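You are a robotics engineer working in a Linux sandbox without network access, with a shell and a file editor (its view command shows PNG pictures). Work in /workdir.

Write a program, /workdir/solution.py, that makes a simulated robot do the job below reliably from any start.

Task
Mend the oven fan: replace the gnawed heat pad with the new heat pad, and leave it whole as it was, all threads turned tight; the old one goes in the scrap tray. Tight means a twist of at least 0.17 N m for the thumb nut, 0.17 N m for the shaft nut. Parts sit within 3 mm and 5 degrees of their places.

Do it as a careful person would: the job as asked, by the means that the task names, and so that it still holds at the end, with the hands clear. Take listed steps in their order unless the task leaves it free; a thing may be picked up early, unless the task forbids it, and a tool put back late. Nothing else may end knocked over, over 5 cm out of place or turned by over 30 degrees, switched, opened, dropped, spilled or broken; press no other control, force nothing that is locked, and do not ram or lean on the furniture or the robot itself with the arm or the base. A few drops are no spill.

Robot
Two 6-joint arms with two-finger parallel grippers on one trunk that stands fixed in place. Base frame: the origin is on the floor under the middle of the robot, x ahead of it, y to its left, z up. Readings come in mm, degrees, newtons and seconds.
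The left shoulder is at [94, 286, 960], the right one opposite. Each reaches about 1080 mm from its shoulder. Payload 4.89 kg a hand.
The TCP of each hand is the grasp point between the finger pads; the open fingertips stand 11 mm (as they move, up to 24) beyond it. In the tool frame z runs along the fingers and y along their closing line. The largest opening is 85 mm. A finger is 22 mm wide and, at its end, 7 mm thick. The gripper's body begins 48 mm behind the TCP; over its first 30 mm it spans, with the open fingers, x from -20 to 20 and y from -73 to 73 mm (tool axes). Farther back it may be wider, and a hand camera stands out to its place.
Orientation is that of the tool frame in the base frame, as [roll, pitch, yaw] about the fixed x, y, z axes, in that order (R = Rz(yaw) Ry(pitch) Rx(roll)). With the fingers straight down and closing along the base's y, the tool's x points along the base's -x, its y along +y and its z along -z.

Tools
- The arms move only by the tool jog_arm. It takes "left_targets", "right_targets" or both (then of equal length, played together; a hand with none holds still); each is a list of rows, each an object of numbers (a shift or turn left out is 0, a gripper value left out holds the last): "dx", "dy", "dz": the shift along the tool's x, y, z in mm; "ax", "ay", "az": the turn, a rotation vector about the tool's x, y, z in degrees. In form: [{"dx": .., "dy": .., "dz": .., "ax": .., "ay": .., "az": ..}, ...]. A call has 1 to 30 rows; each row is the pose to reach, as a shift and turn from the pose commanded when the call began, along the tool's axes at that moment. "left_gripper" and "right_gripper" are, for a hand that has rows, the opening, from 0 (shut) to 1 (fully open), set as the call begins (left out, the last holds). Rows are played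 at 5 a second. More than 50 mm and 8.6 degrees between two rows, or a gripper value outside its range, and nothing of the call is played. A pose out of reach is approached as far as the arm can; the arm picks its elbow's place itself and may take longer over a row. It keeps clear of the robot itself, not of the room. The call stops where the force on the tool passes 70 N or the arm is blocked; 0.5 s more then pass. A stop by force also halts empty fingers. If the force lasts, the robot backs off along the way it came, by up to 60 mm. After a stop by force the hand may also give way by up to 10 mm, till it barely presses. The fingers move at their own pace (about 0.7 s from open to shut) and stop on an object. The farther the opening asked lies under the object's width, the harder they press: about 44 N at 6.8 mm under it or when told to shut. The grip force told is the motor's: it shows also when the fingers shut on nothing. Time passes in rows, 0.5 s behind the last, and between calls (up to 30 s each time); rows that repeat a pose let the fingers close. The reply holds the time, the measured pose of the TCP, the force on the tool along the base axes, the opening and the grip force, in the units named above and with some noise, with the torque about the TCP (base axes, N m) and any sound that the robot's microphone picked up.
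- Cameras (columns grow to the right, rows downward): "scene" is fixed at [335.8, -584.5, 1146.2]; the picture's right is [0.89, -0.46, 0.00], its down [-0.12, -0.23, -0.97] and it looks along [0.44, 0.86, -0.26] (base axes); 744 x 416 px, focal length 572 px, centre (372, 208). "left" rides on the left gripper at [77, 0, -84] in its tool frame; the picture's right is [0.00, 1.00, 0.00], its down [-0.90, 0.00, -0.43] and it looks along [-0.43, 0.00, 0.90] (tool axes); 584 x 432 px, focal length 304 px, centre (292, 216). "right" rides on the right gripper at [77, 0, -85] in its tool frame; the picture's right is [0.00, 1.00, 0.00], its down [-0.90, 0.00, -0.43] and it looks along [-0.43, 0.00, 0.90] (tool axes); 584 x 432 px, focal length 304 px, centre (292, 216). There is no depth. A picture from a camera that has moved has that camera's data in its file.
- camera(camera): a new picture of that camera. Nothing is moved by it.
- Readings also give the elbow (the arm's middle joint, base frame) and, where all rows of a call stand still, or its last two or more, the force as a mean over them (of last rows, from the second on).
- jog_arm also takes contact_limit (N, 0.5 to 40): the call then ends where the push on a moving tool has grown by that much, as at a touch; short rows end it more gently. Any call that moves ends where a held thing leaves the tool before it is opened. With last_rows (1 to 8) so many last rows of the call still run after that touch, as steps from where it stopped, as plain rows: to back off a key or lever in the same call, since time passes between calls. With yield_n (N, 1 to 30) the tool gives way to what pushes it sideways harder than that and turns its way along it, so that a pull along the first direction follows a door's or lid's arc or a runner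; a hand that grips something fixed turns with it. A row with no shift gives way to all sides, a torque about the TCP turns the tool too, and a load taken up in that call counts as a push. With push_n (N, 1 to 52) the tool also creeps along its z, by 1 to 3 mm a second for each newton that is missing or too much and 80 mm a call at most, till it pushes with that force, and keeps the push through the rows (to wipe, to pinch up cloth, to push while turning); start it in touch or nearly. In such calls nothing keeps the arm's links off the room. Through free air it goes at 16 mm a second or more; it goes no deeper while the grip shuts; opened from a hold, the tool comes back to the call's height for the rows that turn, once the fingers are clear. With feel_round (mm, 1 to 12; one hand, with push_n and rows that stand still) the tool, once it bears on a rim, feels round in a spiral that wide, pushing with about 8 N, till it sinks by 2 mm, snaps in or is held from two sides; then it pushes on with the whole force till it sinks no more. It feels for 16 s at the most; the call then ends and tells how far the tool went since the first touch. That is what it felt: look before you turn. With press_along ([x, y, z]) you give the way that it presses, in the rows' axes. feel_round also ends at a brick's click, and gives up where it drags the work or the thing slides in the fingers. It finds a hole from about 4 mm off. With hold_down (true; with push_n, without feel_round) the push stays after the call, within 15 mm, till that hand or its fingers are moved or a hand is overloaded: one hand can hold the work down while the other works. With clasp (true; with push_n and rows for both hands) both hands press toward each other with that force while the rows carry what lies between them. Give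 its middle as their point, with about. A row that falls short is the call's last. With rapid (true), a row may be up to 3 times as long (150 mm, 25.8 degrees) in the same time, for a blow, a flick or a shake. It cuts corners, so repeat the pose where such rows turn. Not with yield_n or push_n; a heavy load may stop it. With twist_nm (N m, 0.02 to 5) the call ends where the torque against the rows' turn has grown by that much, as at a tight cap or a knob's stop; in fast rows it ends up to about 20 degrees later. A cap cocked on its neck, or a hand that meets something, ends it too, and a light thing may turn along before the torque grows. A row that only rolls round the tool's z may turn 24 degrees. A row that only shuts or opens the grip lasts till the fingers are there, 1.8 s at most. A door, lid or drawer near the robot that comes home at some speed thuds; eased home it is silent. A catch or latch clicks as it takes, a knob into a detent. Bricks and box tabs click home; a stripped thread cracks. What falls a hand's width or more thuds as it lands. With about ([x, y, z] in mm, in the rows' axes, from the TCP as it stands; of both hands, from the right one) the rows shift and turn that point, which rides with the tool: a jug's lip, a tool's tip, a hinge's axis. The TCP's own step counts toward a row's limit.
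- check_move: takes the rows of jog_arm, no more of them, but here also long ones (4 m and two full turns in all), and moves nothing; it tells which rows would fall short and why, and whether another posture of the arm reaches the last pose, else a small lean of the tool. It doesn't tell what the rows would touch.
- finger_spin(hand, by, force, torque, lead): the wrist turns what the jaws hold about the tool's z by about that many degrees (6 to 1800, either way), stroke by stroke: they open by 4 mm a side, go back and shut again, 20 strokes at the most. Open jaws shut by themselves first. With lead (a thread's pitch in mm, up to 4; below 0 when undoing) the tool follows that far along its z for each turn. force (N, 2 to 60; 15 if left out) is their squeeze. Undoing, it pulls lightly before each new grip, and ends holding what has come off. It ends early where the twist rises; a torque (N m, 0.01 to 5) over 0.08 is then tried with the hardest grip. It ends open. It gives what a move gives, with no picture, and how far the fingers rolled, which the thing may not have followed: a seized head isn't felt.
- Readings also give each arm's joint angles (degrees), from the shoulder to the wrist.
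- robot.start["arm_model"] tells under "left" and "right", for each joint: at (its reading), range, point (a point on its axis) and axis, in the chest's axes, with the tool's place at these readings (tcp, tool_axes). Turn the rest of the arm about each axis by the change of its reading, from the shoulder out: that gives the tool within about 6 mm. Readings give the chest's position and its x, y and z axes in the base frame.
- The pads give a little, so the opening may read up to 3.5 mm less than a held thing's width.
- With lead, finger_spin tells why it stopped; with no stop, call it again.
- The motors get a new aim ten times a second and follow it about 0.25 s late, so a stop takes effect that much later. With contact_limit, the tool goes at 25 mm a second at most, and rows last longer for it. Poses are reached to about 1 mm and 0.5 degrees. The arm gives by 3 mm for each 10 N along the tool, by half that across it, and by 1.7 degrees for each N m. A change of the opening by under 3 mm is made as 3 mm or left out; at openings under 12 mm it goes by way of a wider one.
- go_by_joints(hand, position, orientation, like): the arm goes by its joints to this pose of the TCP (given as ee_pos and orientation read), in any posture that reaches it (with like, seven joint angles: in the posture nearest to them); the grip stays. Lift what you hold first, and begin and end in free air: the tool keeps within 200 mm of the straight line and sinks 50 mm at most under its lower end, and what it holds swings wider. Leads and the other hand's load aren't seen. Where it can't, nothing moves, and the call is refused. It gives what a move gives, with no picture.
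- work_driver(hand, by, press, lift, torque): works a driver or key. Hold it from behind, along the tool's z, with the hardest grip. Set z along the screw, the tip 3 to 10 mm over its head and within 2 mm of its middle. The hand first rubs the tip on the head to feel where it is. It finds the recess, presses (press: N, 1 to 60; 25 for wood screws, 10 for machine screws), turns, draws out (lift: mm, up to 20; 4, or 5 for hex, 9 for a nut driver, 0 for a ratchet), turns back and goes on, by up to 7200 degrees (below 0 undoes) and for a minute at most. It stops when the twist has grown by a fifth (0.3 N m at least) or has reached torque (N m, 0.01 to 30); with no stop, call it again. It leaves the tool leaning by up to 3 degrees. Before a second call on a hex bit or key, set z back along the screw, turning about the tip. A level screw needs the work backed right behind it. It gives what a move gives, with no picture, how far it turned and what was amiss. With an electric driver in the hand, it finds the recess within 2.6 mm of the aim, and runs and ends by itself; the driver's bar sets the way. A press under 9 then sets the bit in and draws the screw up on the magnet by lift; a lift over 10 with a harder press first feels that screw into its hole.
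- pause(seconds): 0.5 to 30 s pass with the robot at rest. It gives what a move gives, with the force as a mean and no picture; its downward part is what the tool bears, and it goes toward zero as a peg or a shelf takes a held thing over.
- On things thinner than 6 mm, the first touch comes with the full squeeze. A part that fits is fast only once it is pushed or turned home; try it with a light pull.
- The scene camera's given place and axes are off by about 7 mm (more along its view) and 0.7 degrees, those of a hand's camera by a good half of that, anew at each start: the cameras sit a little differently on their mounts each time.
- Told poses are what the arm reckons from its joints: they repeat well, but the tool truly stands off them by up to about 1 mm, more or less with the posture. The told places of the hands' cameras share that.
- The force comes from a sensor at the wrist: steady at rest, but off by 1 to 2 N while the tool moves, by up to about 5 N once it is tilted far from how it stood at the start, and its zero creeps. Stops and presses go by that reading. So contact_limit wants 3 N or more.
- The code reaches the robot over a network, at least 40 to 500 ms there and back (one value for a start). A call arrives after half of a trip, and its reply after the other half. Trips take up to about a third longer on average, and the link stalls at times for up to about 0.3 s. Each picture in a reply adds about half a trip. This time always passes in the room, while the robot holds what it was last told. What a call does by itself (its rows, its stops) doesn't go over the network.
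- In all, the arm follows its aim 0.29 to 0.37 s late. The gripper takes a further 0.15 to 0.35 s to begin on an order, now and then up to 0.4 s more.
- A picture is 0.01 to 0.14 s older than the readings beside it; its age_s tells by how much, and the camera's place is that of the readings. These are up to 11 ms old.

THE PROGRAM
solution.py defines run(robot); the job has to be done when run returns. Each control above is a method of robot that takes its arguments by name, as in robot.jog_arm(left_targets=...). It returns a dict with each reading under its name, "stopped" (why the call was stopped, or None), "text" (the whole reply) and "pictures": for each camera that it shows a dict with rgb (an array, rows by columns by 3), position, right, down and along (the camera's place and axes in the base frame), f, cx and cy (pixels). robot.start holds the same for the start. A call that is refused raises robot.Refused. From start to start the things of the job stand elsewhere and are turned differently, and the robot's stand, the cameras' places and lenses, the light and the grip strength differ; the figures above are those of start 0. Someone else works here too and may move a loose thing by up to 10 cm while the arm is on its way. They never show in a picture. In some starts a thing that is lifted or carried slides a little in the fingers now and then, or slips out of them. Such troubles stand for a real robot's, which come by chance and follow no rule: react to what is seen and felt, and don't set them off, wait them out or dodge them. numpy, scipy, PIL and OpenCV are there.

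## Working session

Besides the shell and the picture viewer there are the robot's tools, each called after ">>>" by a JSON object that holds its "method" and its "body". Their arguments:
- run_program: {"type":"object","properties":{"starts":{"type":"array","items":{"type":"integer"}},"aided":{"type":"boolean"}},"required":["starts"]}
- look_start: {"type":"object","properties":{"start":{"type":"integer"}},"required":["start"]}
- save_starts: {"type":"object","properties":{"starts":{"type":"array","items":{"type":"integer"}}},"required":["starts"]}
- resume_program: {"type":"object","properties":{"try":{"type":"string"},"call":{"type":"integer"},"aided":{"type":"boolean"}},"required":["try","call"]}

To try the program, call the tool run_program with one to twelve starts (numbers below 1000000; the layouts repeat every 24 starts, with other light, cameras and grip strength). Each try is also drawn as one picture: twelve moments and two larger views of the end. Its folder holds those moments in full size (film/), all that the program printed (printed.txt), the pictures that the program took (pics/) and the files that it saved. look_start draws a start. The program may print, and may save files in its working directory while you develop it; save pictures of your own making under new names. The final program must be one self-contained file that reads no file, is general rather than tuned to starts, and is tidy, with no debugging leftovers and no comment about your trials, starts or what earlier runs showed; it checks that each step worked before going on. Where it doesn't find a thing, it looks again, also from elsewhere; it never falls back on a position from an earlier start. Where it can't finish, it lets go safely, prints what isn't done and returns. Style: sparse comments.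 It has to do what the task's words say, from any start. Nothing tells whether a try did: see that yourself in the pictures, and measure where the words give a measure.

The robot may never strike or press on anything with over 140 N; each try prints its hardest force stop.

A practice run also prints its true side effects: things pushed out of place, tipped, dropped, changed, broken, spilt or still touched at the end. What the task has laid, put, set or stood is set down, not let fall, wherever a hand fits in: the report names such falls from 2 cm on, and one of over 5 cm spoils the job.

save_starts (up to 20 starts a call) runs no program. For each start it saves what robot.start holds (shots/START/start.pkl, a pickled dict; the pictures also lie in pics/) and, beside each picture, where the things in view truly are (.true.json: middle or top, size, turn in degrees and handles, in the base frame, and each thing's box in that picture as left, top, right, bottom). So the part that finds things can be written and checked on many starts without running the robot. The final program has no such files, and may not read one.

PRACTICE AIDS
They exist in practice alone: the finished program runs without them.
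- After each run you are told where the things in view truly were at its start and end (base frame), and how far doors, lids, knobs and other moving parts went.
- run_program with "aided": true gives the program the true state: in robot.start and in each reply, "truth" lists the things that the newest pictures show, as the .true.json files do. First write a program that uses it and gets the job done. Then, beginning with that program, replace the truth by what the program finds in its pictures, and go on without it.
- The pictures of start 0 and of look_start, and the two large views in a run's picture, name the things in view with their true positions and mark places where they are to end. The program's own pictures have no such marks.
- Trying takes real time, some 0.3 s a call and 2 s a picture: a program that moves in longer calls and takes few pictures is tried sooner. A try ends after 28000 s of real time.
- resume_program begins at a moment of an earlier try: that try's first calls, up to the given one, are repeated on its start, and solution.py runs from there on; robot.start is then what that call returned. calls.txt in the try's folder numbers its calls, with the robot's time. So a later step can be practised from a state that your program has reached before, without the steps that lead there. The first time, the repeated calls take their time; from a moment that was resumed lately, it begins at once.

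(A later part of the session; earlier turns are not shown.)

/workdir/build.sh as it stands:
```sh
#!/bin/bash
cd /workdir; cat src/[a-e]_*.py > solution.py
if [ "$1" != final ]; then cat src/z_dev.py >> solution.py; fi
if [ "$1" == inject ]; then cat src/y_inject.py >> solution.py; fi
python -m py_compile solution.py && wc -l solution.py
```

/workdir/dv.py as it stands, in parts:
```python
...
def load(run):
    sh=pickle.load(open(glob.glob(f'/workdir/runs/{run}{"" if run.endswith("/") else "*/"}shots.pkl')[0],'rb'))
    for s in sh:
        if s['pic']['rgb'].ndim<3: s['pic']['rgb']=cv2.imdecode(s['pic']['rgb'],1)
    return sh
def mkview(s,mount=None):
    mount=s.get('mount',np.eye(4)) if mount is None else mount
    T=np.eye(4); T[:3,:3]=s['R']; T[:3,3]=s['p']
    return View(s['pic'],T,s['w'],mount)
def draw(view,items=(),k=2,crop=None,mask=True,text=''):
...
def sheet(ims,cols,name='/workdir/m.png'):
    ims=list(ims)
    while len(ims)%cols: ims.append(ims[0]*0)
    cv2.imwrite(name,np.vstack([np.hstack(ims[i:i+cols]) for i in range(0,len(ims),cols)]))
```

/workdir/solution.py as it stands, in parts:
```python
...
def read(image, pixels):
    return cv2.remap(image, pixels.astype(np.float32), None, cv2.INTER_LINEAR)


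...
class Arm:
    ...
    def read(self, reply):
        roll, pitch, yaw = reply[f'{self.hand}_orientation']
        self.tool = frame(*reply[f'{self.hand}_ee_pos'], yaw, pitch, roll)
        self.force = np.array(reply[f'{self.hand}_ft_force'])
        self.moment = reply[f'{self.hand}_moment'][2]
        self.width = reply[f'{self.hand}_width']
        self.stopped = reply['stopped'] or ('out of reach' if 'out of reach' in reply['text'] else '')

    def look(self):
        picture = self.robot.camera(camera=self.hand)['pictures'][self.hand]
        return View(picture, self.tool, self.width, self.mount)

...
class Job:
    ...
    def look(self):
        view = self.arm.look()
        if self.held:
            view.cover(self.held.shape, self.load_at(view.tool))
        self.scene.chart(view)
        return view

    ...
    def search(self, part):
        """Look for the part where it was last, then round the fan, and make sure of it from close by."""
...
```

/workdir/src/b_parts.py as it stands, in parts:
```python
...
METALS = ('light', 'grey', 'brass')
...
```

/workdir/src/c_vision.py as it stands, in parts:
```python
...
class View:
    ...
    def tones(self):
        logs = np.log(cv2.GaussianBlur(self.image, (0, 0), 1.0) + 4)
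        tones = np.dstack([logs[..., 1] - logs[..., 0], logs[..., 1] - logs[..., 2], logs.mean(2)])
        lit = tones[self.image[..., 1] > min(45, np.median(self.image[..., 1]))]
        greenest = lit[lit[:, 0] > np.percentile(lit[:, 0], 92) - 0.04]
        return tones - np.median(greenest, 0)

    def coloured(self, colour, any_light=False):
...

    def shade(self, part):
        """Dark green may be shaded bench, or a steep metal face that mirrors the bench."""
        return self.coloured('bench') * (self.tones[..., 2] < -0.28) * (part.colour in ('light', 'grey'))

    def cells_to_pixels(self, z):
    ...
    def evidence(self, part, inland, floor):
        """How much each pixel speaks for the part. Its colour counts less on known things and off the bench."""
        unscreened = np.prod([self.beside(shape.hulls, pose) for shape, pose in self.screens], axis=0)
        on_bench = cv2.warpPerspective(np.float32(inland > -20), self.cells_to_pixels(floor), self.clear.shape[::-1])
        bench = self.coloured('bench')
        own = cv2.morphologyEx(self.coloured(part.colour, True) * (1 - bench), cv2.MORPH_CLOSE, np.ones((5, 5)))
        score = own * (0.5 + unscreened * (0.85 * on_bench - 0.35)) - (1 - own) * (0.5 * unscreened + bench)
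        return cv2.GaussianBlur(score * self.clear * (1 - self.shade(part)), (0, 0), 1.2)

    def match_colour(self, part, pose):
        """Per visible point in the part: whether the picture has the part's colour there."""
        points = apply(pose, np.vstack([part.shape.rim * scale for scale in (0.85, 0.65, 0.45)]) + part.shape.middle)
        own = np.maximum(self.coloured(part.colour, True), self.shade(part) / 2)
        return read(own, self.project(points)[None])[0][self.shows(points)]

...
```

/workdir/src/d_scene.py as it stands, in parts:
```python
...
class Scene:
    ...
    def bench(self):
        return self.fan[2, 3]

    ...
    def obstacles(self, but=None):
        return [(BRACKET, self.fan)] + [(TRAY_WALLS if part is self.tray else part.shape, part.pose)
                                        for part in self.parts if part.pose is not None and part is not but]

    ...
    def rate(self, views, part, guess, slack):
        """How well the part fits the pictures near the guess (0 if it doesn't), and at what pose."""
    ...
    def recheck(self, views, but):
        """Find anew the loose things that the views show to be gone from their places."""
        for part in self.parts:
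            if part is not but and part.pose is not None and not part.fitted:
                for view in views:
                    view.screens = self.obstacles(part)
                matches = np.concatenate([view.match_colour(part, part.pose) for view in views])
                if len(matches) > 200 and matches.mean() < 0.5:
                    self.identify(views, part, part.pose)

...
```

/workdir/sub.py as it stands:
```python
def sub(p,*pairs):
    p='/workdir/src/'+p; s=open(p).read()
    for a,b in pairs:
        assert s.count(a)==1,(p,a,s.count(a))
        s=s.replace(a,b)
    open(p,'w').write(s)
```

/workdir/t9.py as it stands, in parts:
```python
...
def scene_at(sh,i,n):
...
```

```bash
cd /workdir && for s in 33 38 36; do echo == $s; sed -n '/tipped/,$p' runs/033_start$s/log.txt | cut -c1-230; done; grep -v '^ok      ' reg23.txt | cut -c1-220; wc -l reg23.txt
```

```text
== 33
  179.3 #84   tipped <852.4 531.2 885.1 y20.9 t98.1> 
  179.3 #84   release
  185.2 #87      >> heard: thud [843.7, 526.9, 1024.2] [0.1, 0.6, 0.2] [-0.09, 0.01, -0.02] 40.6
  185.2 #87   search impeller
  199.0 #93     identify (view20 view21 view22) impeller <852.4 531.2 885.1 y20.9 t0.0> -> True <971.8 516.7 739.0 y38.7 t0.0> 1.06 T[972.0, 516.0, 749.0] y-51.0 t0 z[740.0, 758.0]
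  220.8 #101    identify (view23 view24 view25 view26) impeller <971.8 516.7 739.0 y38.7 t0.0> -> True <971.8 516.8 739.0 y38.8 t0.0> 1.09 T[972.0, 516.0, 749.0] y-51.0 t0 z[740.0, 758.0]
  220.8 #101  remove impeller
  220.8 #101  withdraw
  240.7 #104  cpu 44
== 38
  201.4 #84   tipped <724.8 434.6 884.3 y14.6 t94.5> out of reach
  201.4 #84   release
  204.2 #86      >> left hand out of reach, approached as far as the arm can: row 1 (row 1: joint 4 at its end (1 is at the shoulder); short by 9.0 mm and 1.0 degrees) [691.5, 426.0, 882.6] [-1.3, -2.0, 0.4] [0.08, 0.12, 0.2] 40.9
  207.7 #87      >> heard: thud [712.7, 432.8, 1025.3] [0.5, -0.6, -0.2] [0.09, 0.08, 0.0] 40.3
  207.7 #87   search impeller
  223.1 #93     identify (view20 view21 view22) shaft nut <816.1 477.8 739.8 y151.1 t0.0> -> False <816.1 477.8 739.8 y151.1 t0.0> 0.05 T[817.0, 477.0, 749.0] y151.0 t0 z[740.0, 759.0]
  223.1 #93     identify (view20 view21 view22) impeller <724.8 434.6 884.3 y14.6 t0.0> -> True <839.9 493.4 754.6 y-1.8 t13.4> 0.98 alt 0.65/t5 T[842.0, 493.0, 764.0] y-137.0 t14 z[736.0, 792.0]
  252.7 #101    identify (view23 view24 view25 view26) impeller <839.9 493.4 754.6 y-1.8 t13.4> -> True <839.4 493.5 755.1 y-1.8 t14.0> 0.98 T[842.0, 493.0, 764.0] y-137.0 t14 z[736.0, 792.0]
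  252.7 #101  remove impeller
  252.7 #101    pick impeller None
  252.7 #101      choose_grasp impeller None () -> <0.0 -0.0 30.0 y22.5 t180.0> w26/41 
  267.1 #103      locate view27 impeller -> True <839.8 493.4 755.1 y-1.8 t14.0> 1.13 T[842.0, 493.0, 764.0] y-137.0 t14 z[736.0, 792.0]
  271.1 #105      locate view28 impeller -> True <839.8 493.4 755.1 y-1.8 t14.0> 1.12 T[842.0, 493.0, 764.0] y-137.0 t14 z[736.0, 792.0]
  274.6 #107      locate view29 impeller -> True <839.7 493.5 755.1 y-1.8 t14.0> 1.05 T[842.0, 493.0, 764.0] y-137.0 t14 z[736.0, 792.0]
  276.7 #109      take impeller <839.6 494.2 755.1 y-1.9 t14.0> 26 -> None [ -0.36   1.01 -29.98   0.3   -0.07 -22.43] w24.8 T[842.0, 494.0, 764.0] y-137.0 t14 z[736.0, 791.0]
  278.9 #110    park impeller
  278.9 #110      choose_spot impeller () -> <697.7 522.5 740.3 y-1.9 t0.0> 
  278.9 #110      set_down <697.7 522.5 740.3 y-1.9 t0.0>
  278.9 #110        carry 38 high 9 rows, swing 3 -1
  282.3 #112        check_hold -> False [ -0.36   1.01 -29.98   0.3   -0.07 -22.43] <697.1 522.5 778.3 y-1.8 t0.2> T[698.0, 521.0, 787.0] y-137.0 t0 z[778.0, 796.0]
  288.3 #114        release
  291.4 #117        locate view32 impeller -> True <697.4 522.4 740.3 y-2.0 t0.0> 1.13 T[698.0, 521.0, 749.0] y-137.0 t0 z[740.0, 758.0]
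  291.4 #117  withdraw
  298.9 #120  cpu 47
== 36
  210.3 #84   tipped <786.1 463.3 887.4 y17.3 t98.1> 
  210.3 #84   release
  217.2 #87      >> heard: thud [777.5, 461.0, 1026.3] [0.5, -0.3, 0.2] [0.02, 0.09, -0.01] 40.2
  217.2 #87   search impeller
  233.5 #93     identify (view20 view21 view22) impeller <786.1 463.3 887.4 y17.3 t0.0> -> True <912.4 531.8 740.1 y28.7 t0.0> 1.11 T[913.0, 532.0, 749.0] y-106.0 t0 z[740.0, 758.0]
  260.2 #101    identify (view23 view24 view25 view26) impeller <912.4 531.8 740.1 y28.7 t0.0> -> True <912.4 531.9 740.1 y28.7 t0.0> 1.09 T[913.0, 532.0, 749.0] y-106.0 t0 z[740.0, 758.0]
  260.2 #101  remove impeller
  260.2 #101  withdraw
  280.0 #104  cpu 45
ok  DIFF 030_start30 40+3 thumb nut True <740 128 753 t90> 0.96 err 1.0 dt 0 T [738.0, 121.0, 752.0] t90 was False [796.1 109.5 810.8] t0.0 13s ['shaft nut <742 128 740 t0>-><707 118 740 t0>']
ok  DIFF 030_start30 43+3 thumb nut True <740 129 753 t90> 0.92 err 1.7 dt 0 T [738.0, 121.0, 752.0] t90 was False [796.1 109.5 810.8] t0.0 11s ['shaft nut <742 128 740 t0>-><707 119 740 t0>']
BAD      030_start33 14+3 shaft nut True <889 329 862 t84> 0.85 err 0.8 dt 9 T [891.0, 337.0, 862.0] t93 was True [888.7 329.1 861.7] t83.8 5s 
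BAD DIFF 030_start35 117+3 thumb nut False <733 529 758 t0> 0.05 err 17.8 dt 0 T [731.0, 530.0, 747.0] t0 was True [732.1 529.7 740.2] t0.0 10s ['thumb nut <851 432 740 t0>-><732 530 740 t0>']
137 reg23.txt
```

View /workdir/runs/033_start38/film.png

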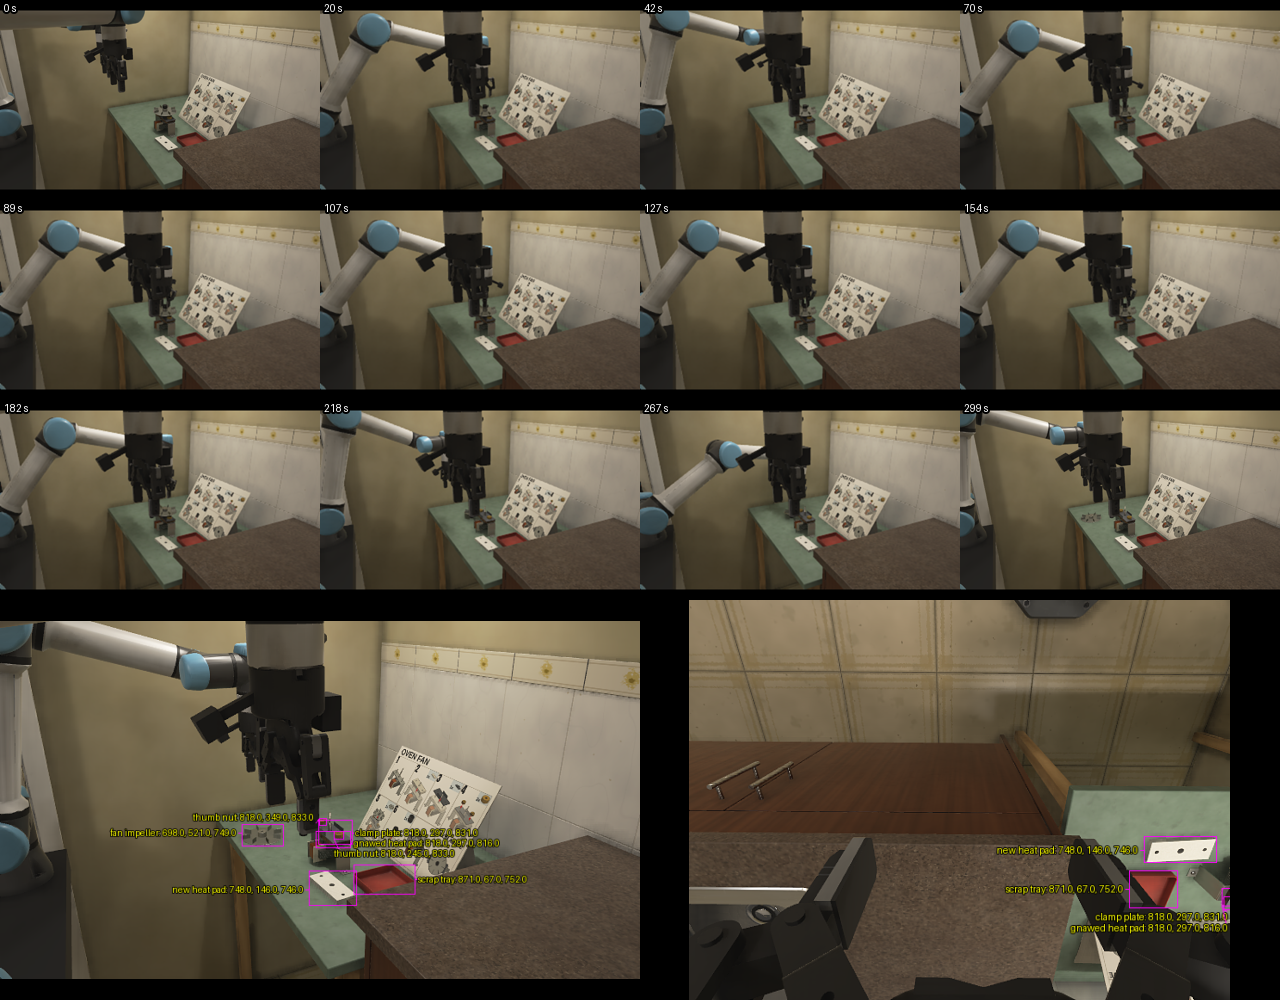

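```bash
cd /workdir && for s in 33 38; do echo == $s; grep -n -A8 'INJECT impeller' runs/030_start$s/log.txt | cut -c1-230; tail -5 runs/030_start$s/log.txt | cut -c1-200; done; echo; grep -n -B12 -A12 'view117' runs/030_start35/log.txt | cut -c1-220; cat dv.py
```

```text
== 33
49:  242.6 #112        INJECT impeller <934.5 457.2 873.6 y0.7 t0.1>
50-  246.8 #114        release
51-  248.3 #115      set_down RAISED Slipped('the impeller slipped out of the fingers')
52-  248.3 #115    park RAISED Slipped('the impeller slipped out of the fingers')
53-  248.3 #115  remove RAISED Slipped('the impeller slipped out of the fingers')
54-  248.3 #115  search impeller
55-  261.9 #121    identify (view31 view32 view33) impeller <942.7 509.7 819.0 y0.7 t0.0> -> True <841.7 540.0 758.3 y122.3 t180.0> 1.09 
56-  281.5 #129    identify (view34 view35 view36 view37) impeller <841.7 540.0 758.3 y122.3 t180.0> -> True <840.9 539.3 758.3 y-56.9 t180.0> 1.11 
57-  281.5 #129  remove impeller
  281.5 #129      choose_grasp RAISED Unfinished('the impeller lies where the hand does not fit')
  281.5 #129    pick RAISED Unfinished('the impeller lies where the hand does not fit')
  281.5 #129  remove RAISED Unfinished('the impeller lies where the hand does not fit')
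  281.5 #129  withdraw
  293.3 #132  cpu 46
== 38
83:  456.9 #178        INJECT impeller <838.1 365.9 900.9 y0.0 t0.1>
84-  460.5 #180        release
85-  462.0 #181      set_down RAISED Slipped('the impeller slipped out of the fingers')
86-  462.0 #181    park RAISED Slipped('the impeller slipped out of the fingers')
87-  462.0 #181  remove RAISED Slipped('the impeller slipped out of the fingers')
88-  462.0 #181  search impeller
89-  477.3 #187    identify (view60 view61 view62) impeller <857.0 424.6 860.1 y0.0 t0.0> -> True <924.4 449.5 758.1 y-71.3 t180.0> 1.13 
90-  500.1 #195    identify (view63 view64 view65 view66) impeller <924.4 449.5 758.1 y-71.3 t180.0> -> True <924.5 449.5 757.4 y-70.0 t179.9> 1.06 
91-  500.1 #195  remove impeller
  500.1 #195      choose_grasp RAISED Unfinished('the impeller lies where the hand does not fit')
  500.1 #195    pick RAISED Unfinished('the impeller lies where the hand does not fit')
  500.1 #195  remove RAISED Unfinished('the impeller lies where the hand does not fit')
  500.1 #195  withdraw
  514.4 #198  cpu 91

211-  878.5 #396  refit thumb nut-52
212-  878.5 #396    pick thumb nut-52 <818.9 194.6 826.2 y89.9 t0.0>
213-  878.5 #396      choose_grasp thumb nut-52 <818.9 194.6 826.2 y89.9 t0.0> () -> <-6.8 6.8 28.6 y135.0 t150.0> w24/39 
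214-  887.6 #399      locate view113 thumb nut-52 -> True <730.9 538.6 740.7 y141.6 t0.0> 1.23 T[854.0, 432.0, 747.0] y158.0 t0 z[740.0, 754.0] T[730.0, 539.0, 747.0] y120.0 t0 z[740.0, 754.0]
215-  891.2 #401      locate view114 thumb nut-52 -> True <730.6 538.6 740.7 y141.6 t0.0> 1.15 T[730.0, 539.0, 747.0] y120.0 t0 z[740.0, 754.0]
216-  894.2 #403      locate view115 thumb nut-52 -> True <731.0 538.6 740.7 y141.6 t0.0> 1.05 T[730.0, 539.0, 747.0] y120.0 t0 z[740.0, 754.0]
217-  895.9 #405      take thumb nut-52 <731.3 538.5 740.7 y141.6 t0.0> 24 -> None [   5.79    1.08  -29.5    35.27  -14.67 -131.34] w23.2 T[730.0, 539.0, 747.0] y120.0 t0 z[740.0, 754.0]
218-  897.7 #406         >> stopped in row 4 (left hand): the held thing left the tool; the commanded pose is now the measured one [732.9, 518.9, 786.3] [-0.8, 1.4, -1.2] [-0.1, -0.1, -0.04] 12.4
219-  897.7 #406      release
220-  899.2 #407    pick RAISED Slipped('the thumb nut slipped out of the fingers')
221-  899.2 #407  refit RAISED Slipped('the thumb nut slipped out of the fingers')
222-  899.2 #407  search thumb nut-52
223:  911.2 #413    identify (view117 view118 view119) thumb nut-52 <732.9 528.7 757.9 y141.6 t0.0> -> True <732.1 529.7 740.2 y141.6 t0.0> 1.13 alt 0.80/t36 T[854.0, 432.0, 747.0] y158.0 t0 z[740.0, 754.0] T[731.0, 530.
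224-  928.4 #421    identify (view120 view121 view122 view123) thumb nut-52 <732.1 529.7 740.2 y141.6 t0.0> -> True <732.3 529.8 740.2 y141.6 t0.0> 1.03 alt 0.98/t0 T[854.0, 432.0, 747.0] y158.0 t0 z[740.0, 754.0] T[731.
225-  928.4 #421  refit thumb nut-52
226-  928.4 #421    pick thumb nut-52 <818.9 194.6 826.2 y89.9 t0.0>
227-  928.4 #421      choose_grasp thumb nut-52 <818.9 194.6 826.2 y89.9 t0.0> () -> <-0.0 0.0 27.2 y-90.0 t180.0> w24/39 
228-  942.1 #424      locate view124 thumb nut-52 -> True <731.7 529.6 740.2 y141.6 t0.0> 1.16 T[854.0, 432.0, 747.0] y158.0 t0 z[740.0, 754.0] T[731.0, 530.0, 747.0] y118.0 t0 z[740.0, 754.0]
229-  945.6 #426      locate view125 thumb nut-52 -> True <731.7 529.3 740.2 y141.6 t0.0> 1.09 T[854.0, 432.0, 747.0] y158.0 t0 z[740.0, 754.0] T[731.0, 530.0, 747.0] y118.0 t0 z[740.0, 754.0]
230-  948.6 #428      locate view126 thumb nut-52 -> True <732.0 529.3 740.2 y141.6 t0.0> 0.99 T[731.0, 530.0, 747.0] y118.0 t0 z[740.0, 754.0]
231-  950.4 #430      take thumb nut-52 <733.2 528.5 740.2 y141.6 t0.0> 24 -> None [  0.23  -1.32 -27.01   0.     0.16  90.  ] w23.2 T[732.0, 529.0, 747.0] y119.0 t0 z[740.0, 754.0]
232-  952.5 #431    slip_over thumb nut-52
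233-  952.5 #431      carry 153 high 18 rows, swing 31 7
234-  952.5 #431      carry 153 high 18 rows, swing 31 7
235-  957.3 #433      check_hold -> False [  0.23  -1.32 -27.01   0.     0.16  90.  ] <818.7 194.6 850.9 y89.8 t0.2> T[854.0, 432.0, 747.0] y158.0 t0 z[740.0, 754.0] T[819.0, 196.0, 858.0] y68.0 t1 z[850.0, 865.0]
import pickle,glob,sys,time
import numpy as np,cv2
np.set_printoptions(suppress=True,precision=2,linewidth=220)
import os
exec(''.join(open(f).read() for f in sorted(glob.glob('/workdir/src/[a-e]_*.py'))))
M0=twist(np.array([-2.81,-2.5,-1.88,-.04,-.15,-.05]))
def load(run):
    sh=pickle.load(open(glob.glob(f'/workdir/runs/{run}{"" if run.endswith("/") else "*/"}shots.pkl')[0],'rb'))
    for s in sh:
        if s['pic']['rgb'].ndim<3: s['pic']['rgb']=cv2.imdecode(s['pic']['rgb'],1)
    return sh
def mkview(s,mount=None):
    mount=s.get('mount',np.eye(4)) if mount is None else mount
    T=np.eye(4); T[:3,:3]=s['R']; T[:3,3]=s['p']
    return View(s['pic'],T,s['w'],mount)
def draw(view,items=(),k=2,crop=None,mask=True,text=''):
    im=cv2.resize(view.image[:,:,::-1],None,fx=k,fy=k,interpolation=cv2.INTER_CUBIC)
    im=np.ascontiguousarray(np.clip((np.clip(im,0,255)/255)**0.7*255,0,255).astype('uint8'))
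    if mask:
        cs,_=cv2.findContours(cv2.resize((view.clear<0.5).astype('uint8'),None,fx=k,fy=k,interpolation=cv2.INTER_NEAREST),cv2.RETR_LIST,cv2.CHAIN_APPROX_NONE); cv2.drawContours(im,cs,-1,(255,128,0),1)
    allp=[]
    for shape,pose in items:
        pts,_=shape.edges(apply(inverse(pose),view.camera[:3,3]))
        uv=(view.project(apply(pose,pts))+0.5)*k-0.5; allp.append(uv)
        for u in uv: cv2.circle(im,tuple(int(round(np.clip(x,-9999,9999)*16)) for x in u),14,(0,0,255),-1,cv2.LINE_AA,4)
    if crop:
        c=(np.vstack(allp).min(0)+np.vstack(allp).max(0))/2 if allp else np.array(im.shape[1::-1])/2
        im=cv2.getRectSubPix(im,crop,tuple(map(float,np.round(c)+0.5*(1-np.array(crop)%2))))
    cv2.putText(im,text,(5,16),0,0.5,(0,255,255),1)
    return im
def sheet(ims,cols,name='/workdir/m.png'):
    ims=list(ims)
    while len(ims)%cols: ims.append(ims[0]*0)
    cv2.imwrite(name,np.vstack([np.hstack(ims[i:i+cols]) for i in range(0,len(ims),cols)]))
```

```bash
cd /workdir && cat > t24.py <<'EOF'
from t9 import *
sh=load('030_start35/'); sc=scene_at(sh,117,3)
views=[mkview(sh[k]) for k in (117,118,119)]
for part in sc.parts:
    if part.pose is None: continue
    for v in views: v.screens=sc.obstacles(part)
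    m=[v.match_colour(part,part.pose) for v in views]
    print(part.name,part.pose[:3,3],[(len(x),round(float(x.mean()),2) if len(x) else 0) for x in m], sc.rate(views,part,part.pose,part.slack))
p=sc.thumb_nuts[1]
sheet([draw(v,[(p.shape,p.pose)],5,(380,380)) for v in views],3)
EOF
python t24.py 2>&1 | grep -v '^ ' | cut -c1-200; grep -n 'thumb nut+52' runs/030_start35/log.txt | cut -c1-200 | head -20; grep -v '^ok      ' reg23.txt | cut -c1-220; wc -l reg23.txt
```

```text
shaft nut [894.88 126.43 739.69] [(0, 0), (0, 0), (0, 0)] (0.0, array([[ -0.45,  -0.89,   0.  , 894.88],
impeller [728.64 411.36 740.19] [(144, 1.0), (144, 1.0), (144, 1.0)] (np.float64(1.0827311493588043), array([[  0.87,  -0.49,   0.  , 728.36],
thumb nut [732.86 528.75 757.87] [(144, 0.77), (144, 0.57), (144, 0.67)] (np.float64(0.0), array([[ -0.78,  -0.62,   0.  , 732.91],
thumb nut [850.58 432.45 740.19] [(144, 0.81), (18, 0.66), (144, 0.0)] (np.float64(0.0), array([[ -0.87,  -0.48,   0.  , 854.89],
clamp plate [818.99 246.57 823.19] [(130, 1.0), (19, 1.0), (0, 0)] (np.float64(0.9424973552392916), array([[  0.  ,  -1.  ,   0.  , 818.56],
gnawed pad [827.46 -43.87 744.19] [(0, 0), (0, 0), (0, 0)] (0.0, array([[ -0.09,  -1.  ,   0.  , 827.46],
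new pad [818.99 246.57 810.19] [(0, 0), (2, 1.0), (0, 0)] (0.0, array([[  0.  ,  -1.  ,   0.  , 818.99],
scrap tray [825.85 -44.3  740.19] [(2, 0.72), (0, 0), (0, 0)] (0.0, array([[ -0.06,  -1.  ,   0.  , 825.85],
36:  197.4 #95   remove thumb nut+52
37:  197.4 #95     unscrew thumb nut+52
41:  297.7 #135      take thumb nut+52 <817.6 299.1 839.5 y151.0 t0.0> 24 -> None [ -0.     0.12 -28.82   0.2    0.1   -0.  ] w24.8 T[818.0, 299.0, 848.0] y157.0 t0 z[841.0, 855.0] T[818.0, 195.0, 833
42:  297.7 #135    park thumb nut+52
43:  297.7 #135      choose_spot thumb nut+52 () -> <849.1 433.6 740.2 y151.0 t0.0> 
49:  308.7 #142        locate view27 thumb nut+52 -> True <850.6 432.5 740.2 y151.0 t0.0> 1.12 T[849.0, 433.0, 747.0] y157.0 t0 z[740.0, 754.0] T[818.0, 195.0, 833.0] y-90.0 t0 z[826.0, 840.0]
243: 1074.8 #483  refit thumb nut+52
244: 1074.8 #483    pick thumb nut+52 <819.1 298.6 826.2 y89.9 t0.0>
245: 1074.8 #483      choose_grasp thumb nut+52 <819.1 298.6 826.2 y89.9 t0.0> () -> <0.0 0.0 27.2 y-135.0 t180.0> w24/39 
246: 1080.6 #485      locate view130 thumb nut+52 -> True <854.9 431.9 740.2 y151.0 t0.0> 1.11 T[854.0, 432.0, 747.0] y158.0 t0 z[740.0, 754.0] T[818.0, 195.0, 833.0] y71.0 t0 z[826.0, 840.0]
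247: 1084.1 #487      locate view131 thumb nut+52 -> True <854.8 431.5 740.2 y151.0 t0.0> 1.05 T[854.0, 432.0, 747.0] y158.0 t0 z[740.0, 754.0] T[818.0, 195.0, 833.0] y71.0 t0 z[826.0, 840.0]
248: 1087.1 #489      locate view132 thumb nut+52 -> True <854.8 431.4 740.2 y151.0 t0.0> 1.02 T[854.0, 432.0, 747.0] y158.0 t0 z[740.0, 754.0] T[818.0, 195.0, 833.0] y71.0 t0 z[826.0, 840.0]
249: 1088.8 #491      take thumb nut+52 <855.1 430.6 740.2 y151.0 t0.0> 24 -> None [ -0.32  -0.76 -27.41   0.     0.   135.1 ] w24.8 T[855.0, 431.0, 747.0] y158.0 t1 z[740.0, 754.0] T[818.0, 195.0, 83
250: 1090.7 #492    slip_over thumb nut+52
255: 1098.9 #496    screw_down thumb nut+52
257: 1202.5 #538        tighten thumb nut+52
258: 1211.6 #545      tighten thumb nut+52 -> True felt [-0.63  0.56]
259: 1212.9 #547    seat_error thumb nut+52 -> (0.00 1.02 0.00) T[818.0, 299.0, 833.0] y150.0 t0 z[826.0, 840.0] T[818.0, 195.0, 833.0] y71.0 t0 z[826.0, 840.0]
ok  DIFF 030_start30 40+3 thumb nut True <740 128 753 t90> 0.96 err 1.0 dt 0 T [738.0, 121.0, 752.0] t90 was False [796.1 109.5 810.8] t0.0 13s ['shaft nut <742 128 740 t0>-><707 118 740 t0>']
ok  DIFF 030_start30 43+3 thumb nut True <740 129 753 t90> 0.92 err 1.7 dt 0 T [738.0, 121.0, 752.0] t90 was False [796.1 109.5 810.8] t0.0 11s ['shaft nut <742 128 740 t0>-><707 119 740 t0>']
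BAD      030_start33 14+3 shaft nut True <889 329 862 t84> 0.85 err 0.8 dt 9 T [891.0, 337.0, 862.0] t93 was True [888.7 329.1 861.7] t83.8 5s 
BAD DIFF 030_start35 117+3 thumb nut False <733 529 758 t0> 0.05 err 17.8 dt 0 T [731.0, 530.0, 747.0] t0 was True [732.1 529.7 740.2] t0.0 10s ['thumb nut <851 432 740 t0>-><732 530 740 t0>']
143 reg23.txt
```

View /workdir/m.png

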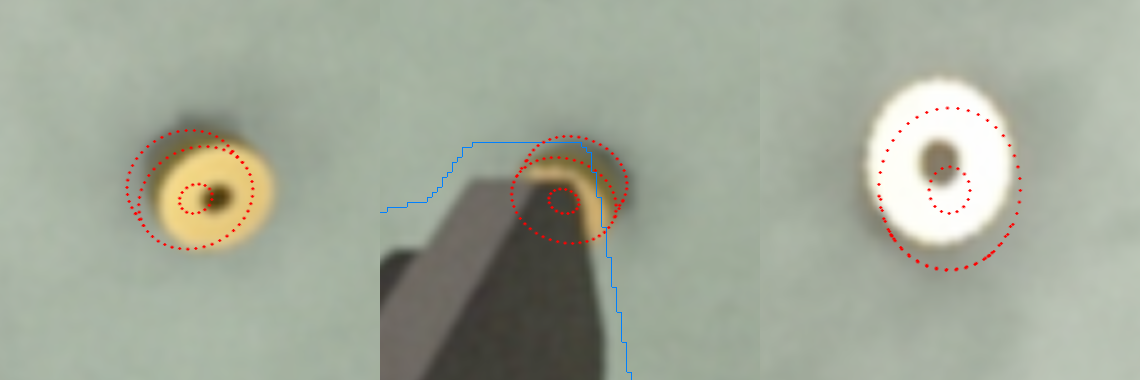

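```bash
cd /workdir && python - <<'EOF'
from sub import sub
sub('c_vision.py',
('''    def shade(self, part):
        """Dark green may be shaded bench, or a steep metal face that mirrors the bench."""
        return self.coloured('bench') * (self.tones[..., 2] < -0.28) * (part.colour in ('light', 'grey'))
''','''    def doubtful(self, part):
        """What may or may not be the part's metal: pure white on brass, and dark green on steel, which mirrors."""
        if part.colour == 'brass':
            return np.float32(self.image.min(2) > 235)
        return self.coloured('bench') * (self.tones[..., 2] < -0.28) * (part.colour in METALS)
'''),
('(1 - self.shade(part))','(1 - self.doubtful(part))'),
('self.shade(part) / 2','self.doubtful(part) / 2'))
sub('d_scene.py',
('''                matches = np.concatenate([view.match_colour(part, part.pose) for view in views])
                if len(matches) > 200 and matches.mean() < 0.5:
''','''                matches = [view.match_colour(part, part.pose) for view in views]
                shares = [match.mean() for match in matches if len(match) > 70]
                if len(shares) > 1 and max(shares) < 0.5:
'''))
EOF
python t24.py 2>&1 | grep -v '^ ' | cut -c1-150; grep -n 'doubtful\|shade' src/*.py; sed -n 1,3p runs/030_start33/calls.txt; sed -n 125,133p runs/030_start33/calls.txt | cut -c1-200;  sed -n 192,198p runs/030_start38/calls.txt | cut -c1-200
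```

```text
shaft nut [894.88 126.43 739.69] [(0, 0), (0, 0), (0, 0)] (0.0, array([[ -0.45,  -0.89,   0.  , 894.88],
impeller [728.64 411.36 740.19] [(144, 1.0), (144, 1.0), (144, 1.0)] (np.float64(1.0827311493588043), array([[  0.87,  -0.49,   0.  , 728.36],
thumb nut [732.86 528.75 757.87] [(144, 0.77), (144, 0.57), (144, 0.67)] (np.float64(0.0), array([[ -0.78,  -0.62,   0.  , 732.91],
thumb nut [850.58 432.45 740.19] [(144, 0.81), (18, 0.66), (144, 0.27)] (np.float64(1.0527402581818954), array([[ -0.87,  -0.48,   0.  , 854.89],
clamp plate [818.99 246.57 823.19] [(130, 1.0), (19, 1.0), (0, 0)] (np.float64(0.9424973552392916), array([[  0.  ,  -1.  ,   0.  , 818.56],
gnawed pad [827.46 -43.87 744.19] [(0, 0), (0, 0), (0, 0)] (0.0, array([[ -0.09,  -1.  ,   0.  , 827.46],
new pad [818.99 246.57 810.19] [(0, 0), (2, 1.0), (0, 0)] (0.0, array([[  0.  ,  -1.  ,   0.  , 818.99],
scrap tray [825.85 -44.3  740.19] [(2, 0.72), (0, 0), (0, 0)] (0.0, array([[ -0.06,  -1.  ,   0.  , 825.85],
src/c_vision.py:118:    def doubtful(self, part):
src/c_vision.py:157:        return cv2.GaussianBlur(score * self.clear * (1 - self.doubtful(part)), (0, 0), 1.2)
src/c_vision.py:162:        own = np.maximum(self.coloured(part.colour, True), self.doubtful(part) / 2)
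1 1.2 s jog_arm
2 1.3 s camera
3 5.7 s jog_arm
125 274.1 s camera
126 277.7 s jog_arm
127 277.8 s camera
128 281.5 s jog_arm
129 281.5 s camera
130 287.7 s jog_arm
131 288.7 s jog_arm
132 293.3 s jog_arm
192 495.7 s jog_arm
193 496.0 s camera
194 500.1 s jog_arm
195 500.3 s camera
196 507.9 s jog_arm
197 509.2 s jog_arm
198 514.4 s jog_arm
```

```bash
cd /workdir && cat > mkresume.py <<'EOF'
# usage: mkresume.py RUN VIEW PARTINDEX FIRSTSTEP LASTSTEP -> appends a harness that restores the scene at that view
from t9 import *
import base64, zlib
run,i,pi,a,b=sys.argv[1],*map(int,sys.argv[2:6])
sh=load(run+'/'); sc=scene_at(sh,i,1)
log=open(f'runs/{run}/log.txt').read()
blades=float(re.findall(r'blades (\S+)',log)[-1])
state=dict(fan=sh[i]['fan'].tolist(),mount=sh[i]['mount'].tolist(),poses=[None if p.pose is None else p.pose.tolist() for p in sc.parts],
  fitted=[bool(p.fitted) for p in sc.parts],blades=blades,
  maps=[base64.b64encode(zlib.compress(np.packbits(m).tobytes())).decode() for m in (sc.bare,sc.top)])
open('solution.py','a').write(f'''
_STATE = {state!r}
import base64, zlib
_steps0 = Job.steps
def _steps(self):
    sc = self.scene
    sc.fan, sc.blades = np.array(_STATE['fan']), _STATE['blades']
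    self.arm = self.arms[int(sc.fan[1, 3] < 0)]; self.arm.mount = np.array(_STATE['mount'])
    for p, q, f in zip(sc.parts, _STATE['poses'], _STATE['fitted']): p.pose, p.fitted = (None if q is None else np.array(q)), f
    sc.bare, sc.top = [np.unpackbits(np.frombuffer(zlib.decompress(base64.b64decode(m)), np.uint8)).reshape(sc.bare.shape) > 0 for m in _STATE['maps']]
    part = sc.parts[{pi}]; part.fitted = False
    def again():
        self.look(); self.search(part)
    return [('again', again)] + _steps0(self)[{a}:{b}]
Job.steps = _steps
''')
EOF
./build.sh && python mkresume.py 030_start33 37 1 2 3 && python -m py_compile solution.py && echo ok
```

```text
1849 solution.py
ok
```

>>> {"method": "resume_program", "body": {"try": "030_start33", "call": 129, "aided": true}}

```text
start 33: the program ran to its end; ended at 417 s after 48 calls; force stops 0; side effects: none; picture: runs/034_start33/film.png
truly, at the start (base frame, mm): new heat pad middle [800.0, 72.0, 746.0], turned 68.0 degrees; clamp plate middle [918.0, 347.0, 831.0], turned -90.0 degrees; fan impeller middle [918.0, 347.0, 859.0], turned -90.0 degrees; thumb nut middle [918.0, 295.0, 833.0], turned -90.0 degrees; shaft nut middle [918.0, 347.0, 877.0], turned -90.0 degrees; gnawed heat pad middle [918.0, 347.0, 816.0], turned -90.0 degrees; scrap tray top [930.0, 77.0, 744.0], turned -93.0 degrees
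truly, at the end (base frame, mm): new heat pad middle [800.0, 72.0, 746.0], turned 68.0 degrees; clamp plate middle [918.0, 347.0, 831.0], turned -90.0 degrees; fan impeller middle [789.0, 240.0, 749.0], turned -137.0 degrees; thumb nut middle [918.0, 399.0, 833.0], turned -90.0 degrees; thumb nut middle [918.0, 295.0, 833.0], turned -90.0 degrees; shaft nut middle [828.0, 438.0, 749.0], turned -81.0 degrees; gnawed heat pad middle [918.0, 347.0, 816.0], turned -90.0 degrees; scrap tray top [930.0, 77.0, 744.0], turned -93.0 degrees; scrap tray middle [930.0, 77.0, 752.0], turned -93.0 degrees
The heat pad is replaced and the fan is whole again.
```

```bash
cd /workdir; cut -c1-230 runs/034_start33/log.txt; grep -v '^ok      ' reg23.txt | cut -c1-220; wc -l reg23.txt; pgrep -fa t23
```

```text
    0.0 #1    search impeller
  292.7 #7      identify (view1 view2 view3) impeller <841.7 540.0 758.3 y122.3 t180.0> -> True <841.0 539.3 758.3 y77.8 t180.0> 1.14 
  313.3 #15     identify (view4 view5 view6 view7) impeller <841.0 539.3 758.3 y77.8 t180.0> -> True <841.0 539.1 758.3 y78.1 t180.0> 1.07 
  313.3 #15   remove impeller
  313.3 #15     pick impeller None
  313.3 #15       choose_grasp impeller None () -> <25.8 62.4 -13.4 y-22.5 t54.0> w1/22 
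  328.8 #18       locate view8 impeller -> True <839.0 538.6 758.3 y77.6 t180.0> 0.95 
  331.9 #20       locate view9 impeller -> True <839.7 539.0 758.3 y77.7 t180.0> 0.97 
  334.9 #22       locate view10 impeller -> True <839.5 539.0 758.3 y77.9 t180.0> 0.92 
  334.9 #22       pry_up impeller <25.8 62.4 -13.4 y-22.5 t54.0> w1/22
  342.8 #24         take impeller <833.8 537.7 808.0 y72.7 t143.8> 1 -> None [  -0.     -0.6   -74.95  -22.86 -114.93 -114.93] w2.0 
  342.8 #24     park impeller
  342.8 #24       choose_spot impeller () -> <797.7 242.8 765.6 y134.5 t23.5> 
  342.8 #24       set_down <797.7 242.8 765.6 y134.5 t23.5>
  342.8 #24         carry 103 high 39 rows, swing 82 -73
  352.8 #27         check_hold -> True [  -0.13    0.14  -76.95  -21.93 -114.73 -115.33] <799.4 243.1 803.3 y133.7 t23.0> T[802.0, 244.0, 810.0] y-136.0 t24 z[768.0, 852.0]
  357.8 #29         release
  361.1 #31         search impeller
  374.4 #37           identify (view12 view13 view14) impeller <797.5 243.2 765.6 y134.2 t0.0> -> True <788.4 240.9 740.3 y132.1 t0.0> 1.14 T[789.0, 240.0, 749.0] y-137.0 t0 z[740.0, 758.0]
  398.0 #45           identify (view15 view16 view17 view18) impeller <788.4 240.9 740.3 y132.1 t0.0> -> True <788.6 240.9 740.3 y132.0 t0.0> 1.02 T[789.0, 240.0, 749.0] y-137.0 t0 z[740.0, 758.0]
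  398.0 #45   withdraw
  417.2 #48   cpu 42
ok  DIFF 030_start30 40+3 thumb nut True <740 128 753 t90> 0.96 err 1.0 dt 0 T [738.0, 121.0, 752.0] t90 was False [796.1 109.5 810.8] t0.0 13s ['shaft nut <742 128 740 t0>-><707 118 740 t0>']
ok  DIFF 030_start30 43+3 thumb nut True <740 129 753 t90> 0.92 err 1.7 dt 0 T [738.0, 121.0, 752.0] t90 was False [796.1 109.5 810.8] t0.0 11s ['shaft nut <742 128 740 t0>-><707 119 740 t0>']
BAD      030_start33 14+3 shaft nut True <889 329 862 t84> 0.85 err 0.8 dt 9 T [891.0, 337.0, 862.0] t93 was True [888.7 329.1 861.7] t83.8 5s 
BAD DIFF 030_start35 117+3 thumb nut False <733 529 758 t0> 0.05 err 17.8 dt 0 T [731.0, 530.0, 747.0] t0 was True [732.1 529.7 740.2] t0.0 10s ['thumb nut <851 432 740 t0>-><732 530 740 t0>']
BAD      031_start38 25+3 impeller True <1158 359 741 t0> 0.69 err 392.4 dt 72 T [769.0, 364.0, 802.0] t72 was True [1157.6  359.3  740.9] t0.0 9s 
BAD      031_start38 28+4 impeller False <1158 359 741 t0> 0.05 err 392.1 dt 72 T [769.0, 364.0, 802.0] t72 was False [1157.6  359.3  740.9] t0.0 11s 
170 reg23.txt
```

View /workdir/runs/034_start33/film.png

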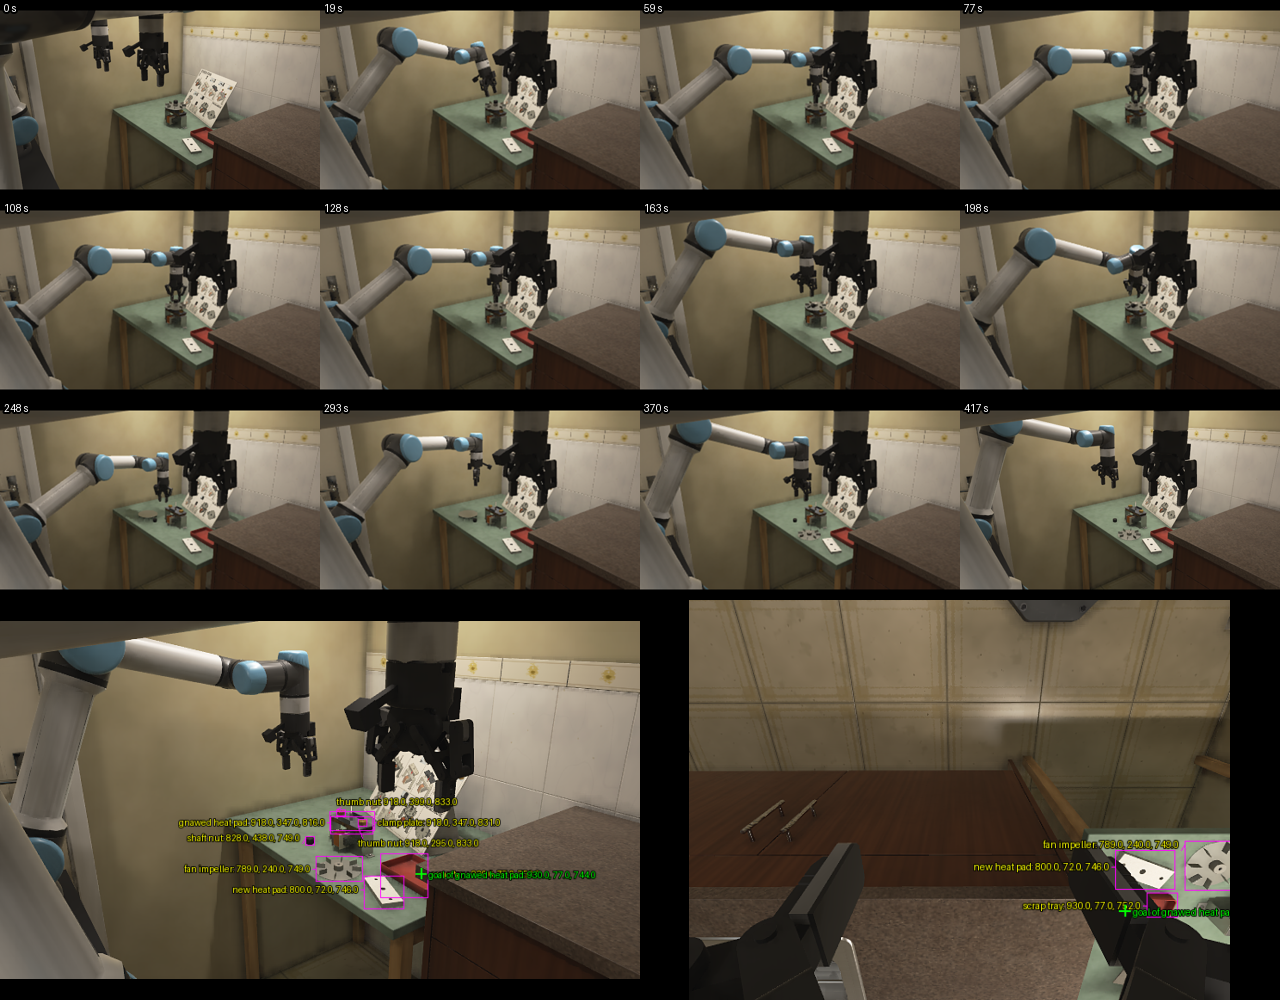

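```bash
cd /workdir && ./build.sh && python mkresume.py 030_start38 66 1 2 3 && python -m py_compile solution.py && echo ok; cat t22.py
```

```text
1849 solution.py
ok
from t9 import *
sh=load('031_start38/')
def f(x): return f"<{x[0,3]:.1f} {x[1,3]:.1f} {x[2,3]:.1f} y{yaw_of(x):.0f} t{tilt_of(x):.0f}>"
print([t for t in sh[26]['truth'] if 'impeller' in t['name']])
sc=scene_at(sh,25,3); part=sc.impeller
views=[mkview(sh[k]) for k in (25,26,27)]
for v in views: v.screens=sc.obstacles(part)
best=[]
for az in range(140,221,10):
  for sp in range(0,45,9):
    g=frame(769,364,802,az,72)@frame(yaw=sp)@frame(z=-9)
    p,s,_=fit(views,IMPELLER,g,FREE); best.append((s,p))
s,p=max(best,key=lambda r:r[0]); print(s,f(p),sorted([round(b[0],2) for b in best])[-12:])
np.save('imp38.npy',p)
ims=[]
for k in (25,26,27,32,33,34):
    v=mkview(sh[k]); v.screens=sc.obstacles(part)
    pts=apply(p,np.vstack([IMPELLER.rim*sc_ for sc_ in (.85,.65,.45)])+IMPELLER.middle)
    t=read(v.tones,v.project(pts)[None])[0][v.shows(pts)]
    print(k,np.percentile(t,(15,50,85),axis=0).T.round(3).tolist(),colour_share([v],part,p))
    im=np.dstack([v.coloured('light',True)*255,v.coloured('bench')*140,np.clip(-v.tones[...,0]*2500,0,255)]).astype(np.uint8)
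    ims.append(cv2.resize(im,None,fx=.8,fy=.8))
sheet(ims,3)
print([f(g) for g in hunt(views,part,part.pose,sc)])
```

>>> {"method": "resume_program", "body": {"try": "030_start38", "call": 195, "aided": true}}

```text
start 38: the program ran to its end; ended at 897 s after 140 calls; force stops 0; side effects: none; picture: runs/035_start38/film.png
truly, at the start (base frame, mm): new heat pad middle [748.0, 146.0, 746.0], turned 94.0 degrees; clamp plate middle [818.0, 297.0, 831.0], turned -90.0 degrees; fan impeller middle [818.0, 297.0, 859.0], turned -90.0 degrees; thumb nut middle [818.0, 245.0, 833.0], turned -90.0 degrees; shaft nut middle [818.0, 297.0, 877.0], turned -90.0 degrees; gnawed heat pad middle [818.0, 297.0, 816.0], turned -90.0 degrees; scrap tray top [871.0, 67.0, 744.0], turned -90.0 degrees
truly, at the end (base frame, mm): new heat pad middle [748.0, 146.0, 746.0], turned 94.0 degrees; clamp plate middle [818.0, 297.0, 831.0], turned -90.0 degrees; fan impeller middle [725.0, 562.0, 749.0], turned 69.0 degrees; thumb nut middle [818.0, 349.0, 833.0], turned -90.0 degrees; thumb nut middle [818.0, 245.0, 833.0], turned -90.0 degrees; shaft nut middle [770.0, 461.0, 749.0], turned 80.0 degrees; gnawed heat pad middle [818.0, 297.0, 816.0], turned -90.0 degrees; scrap tray middle [871.0, 67.0, 752.0], turned -90.0 degrees
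The heat pad is replaced and the fan is whole again.
```

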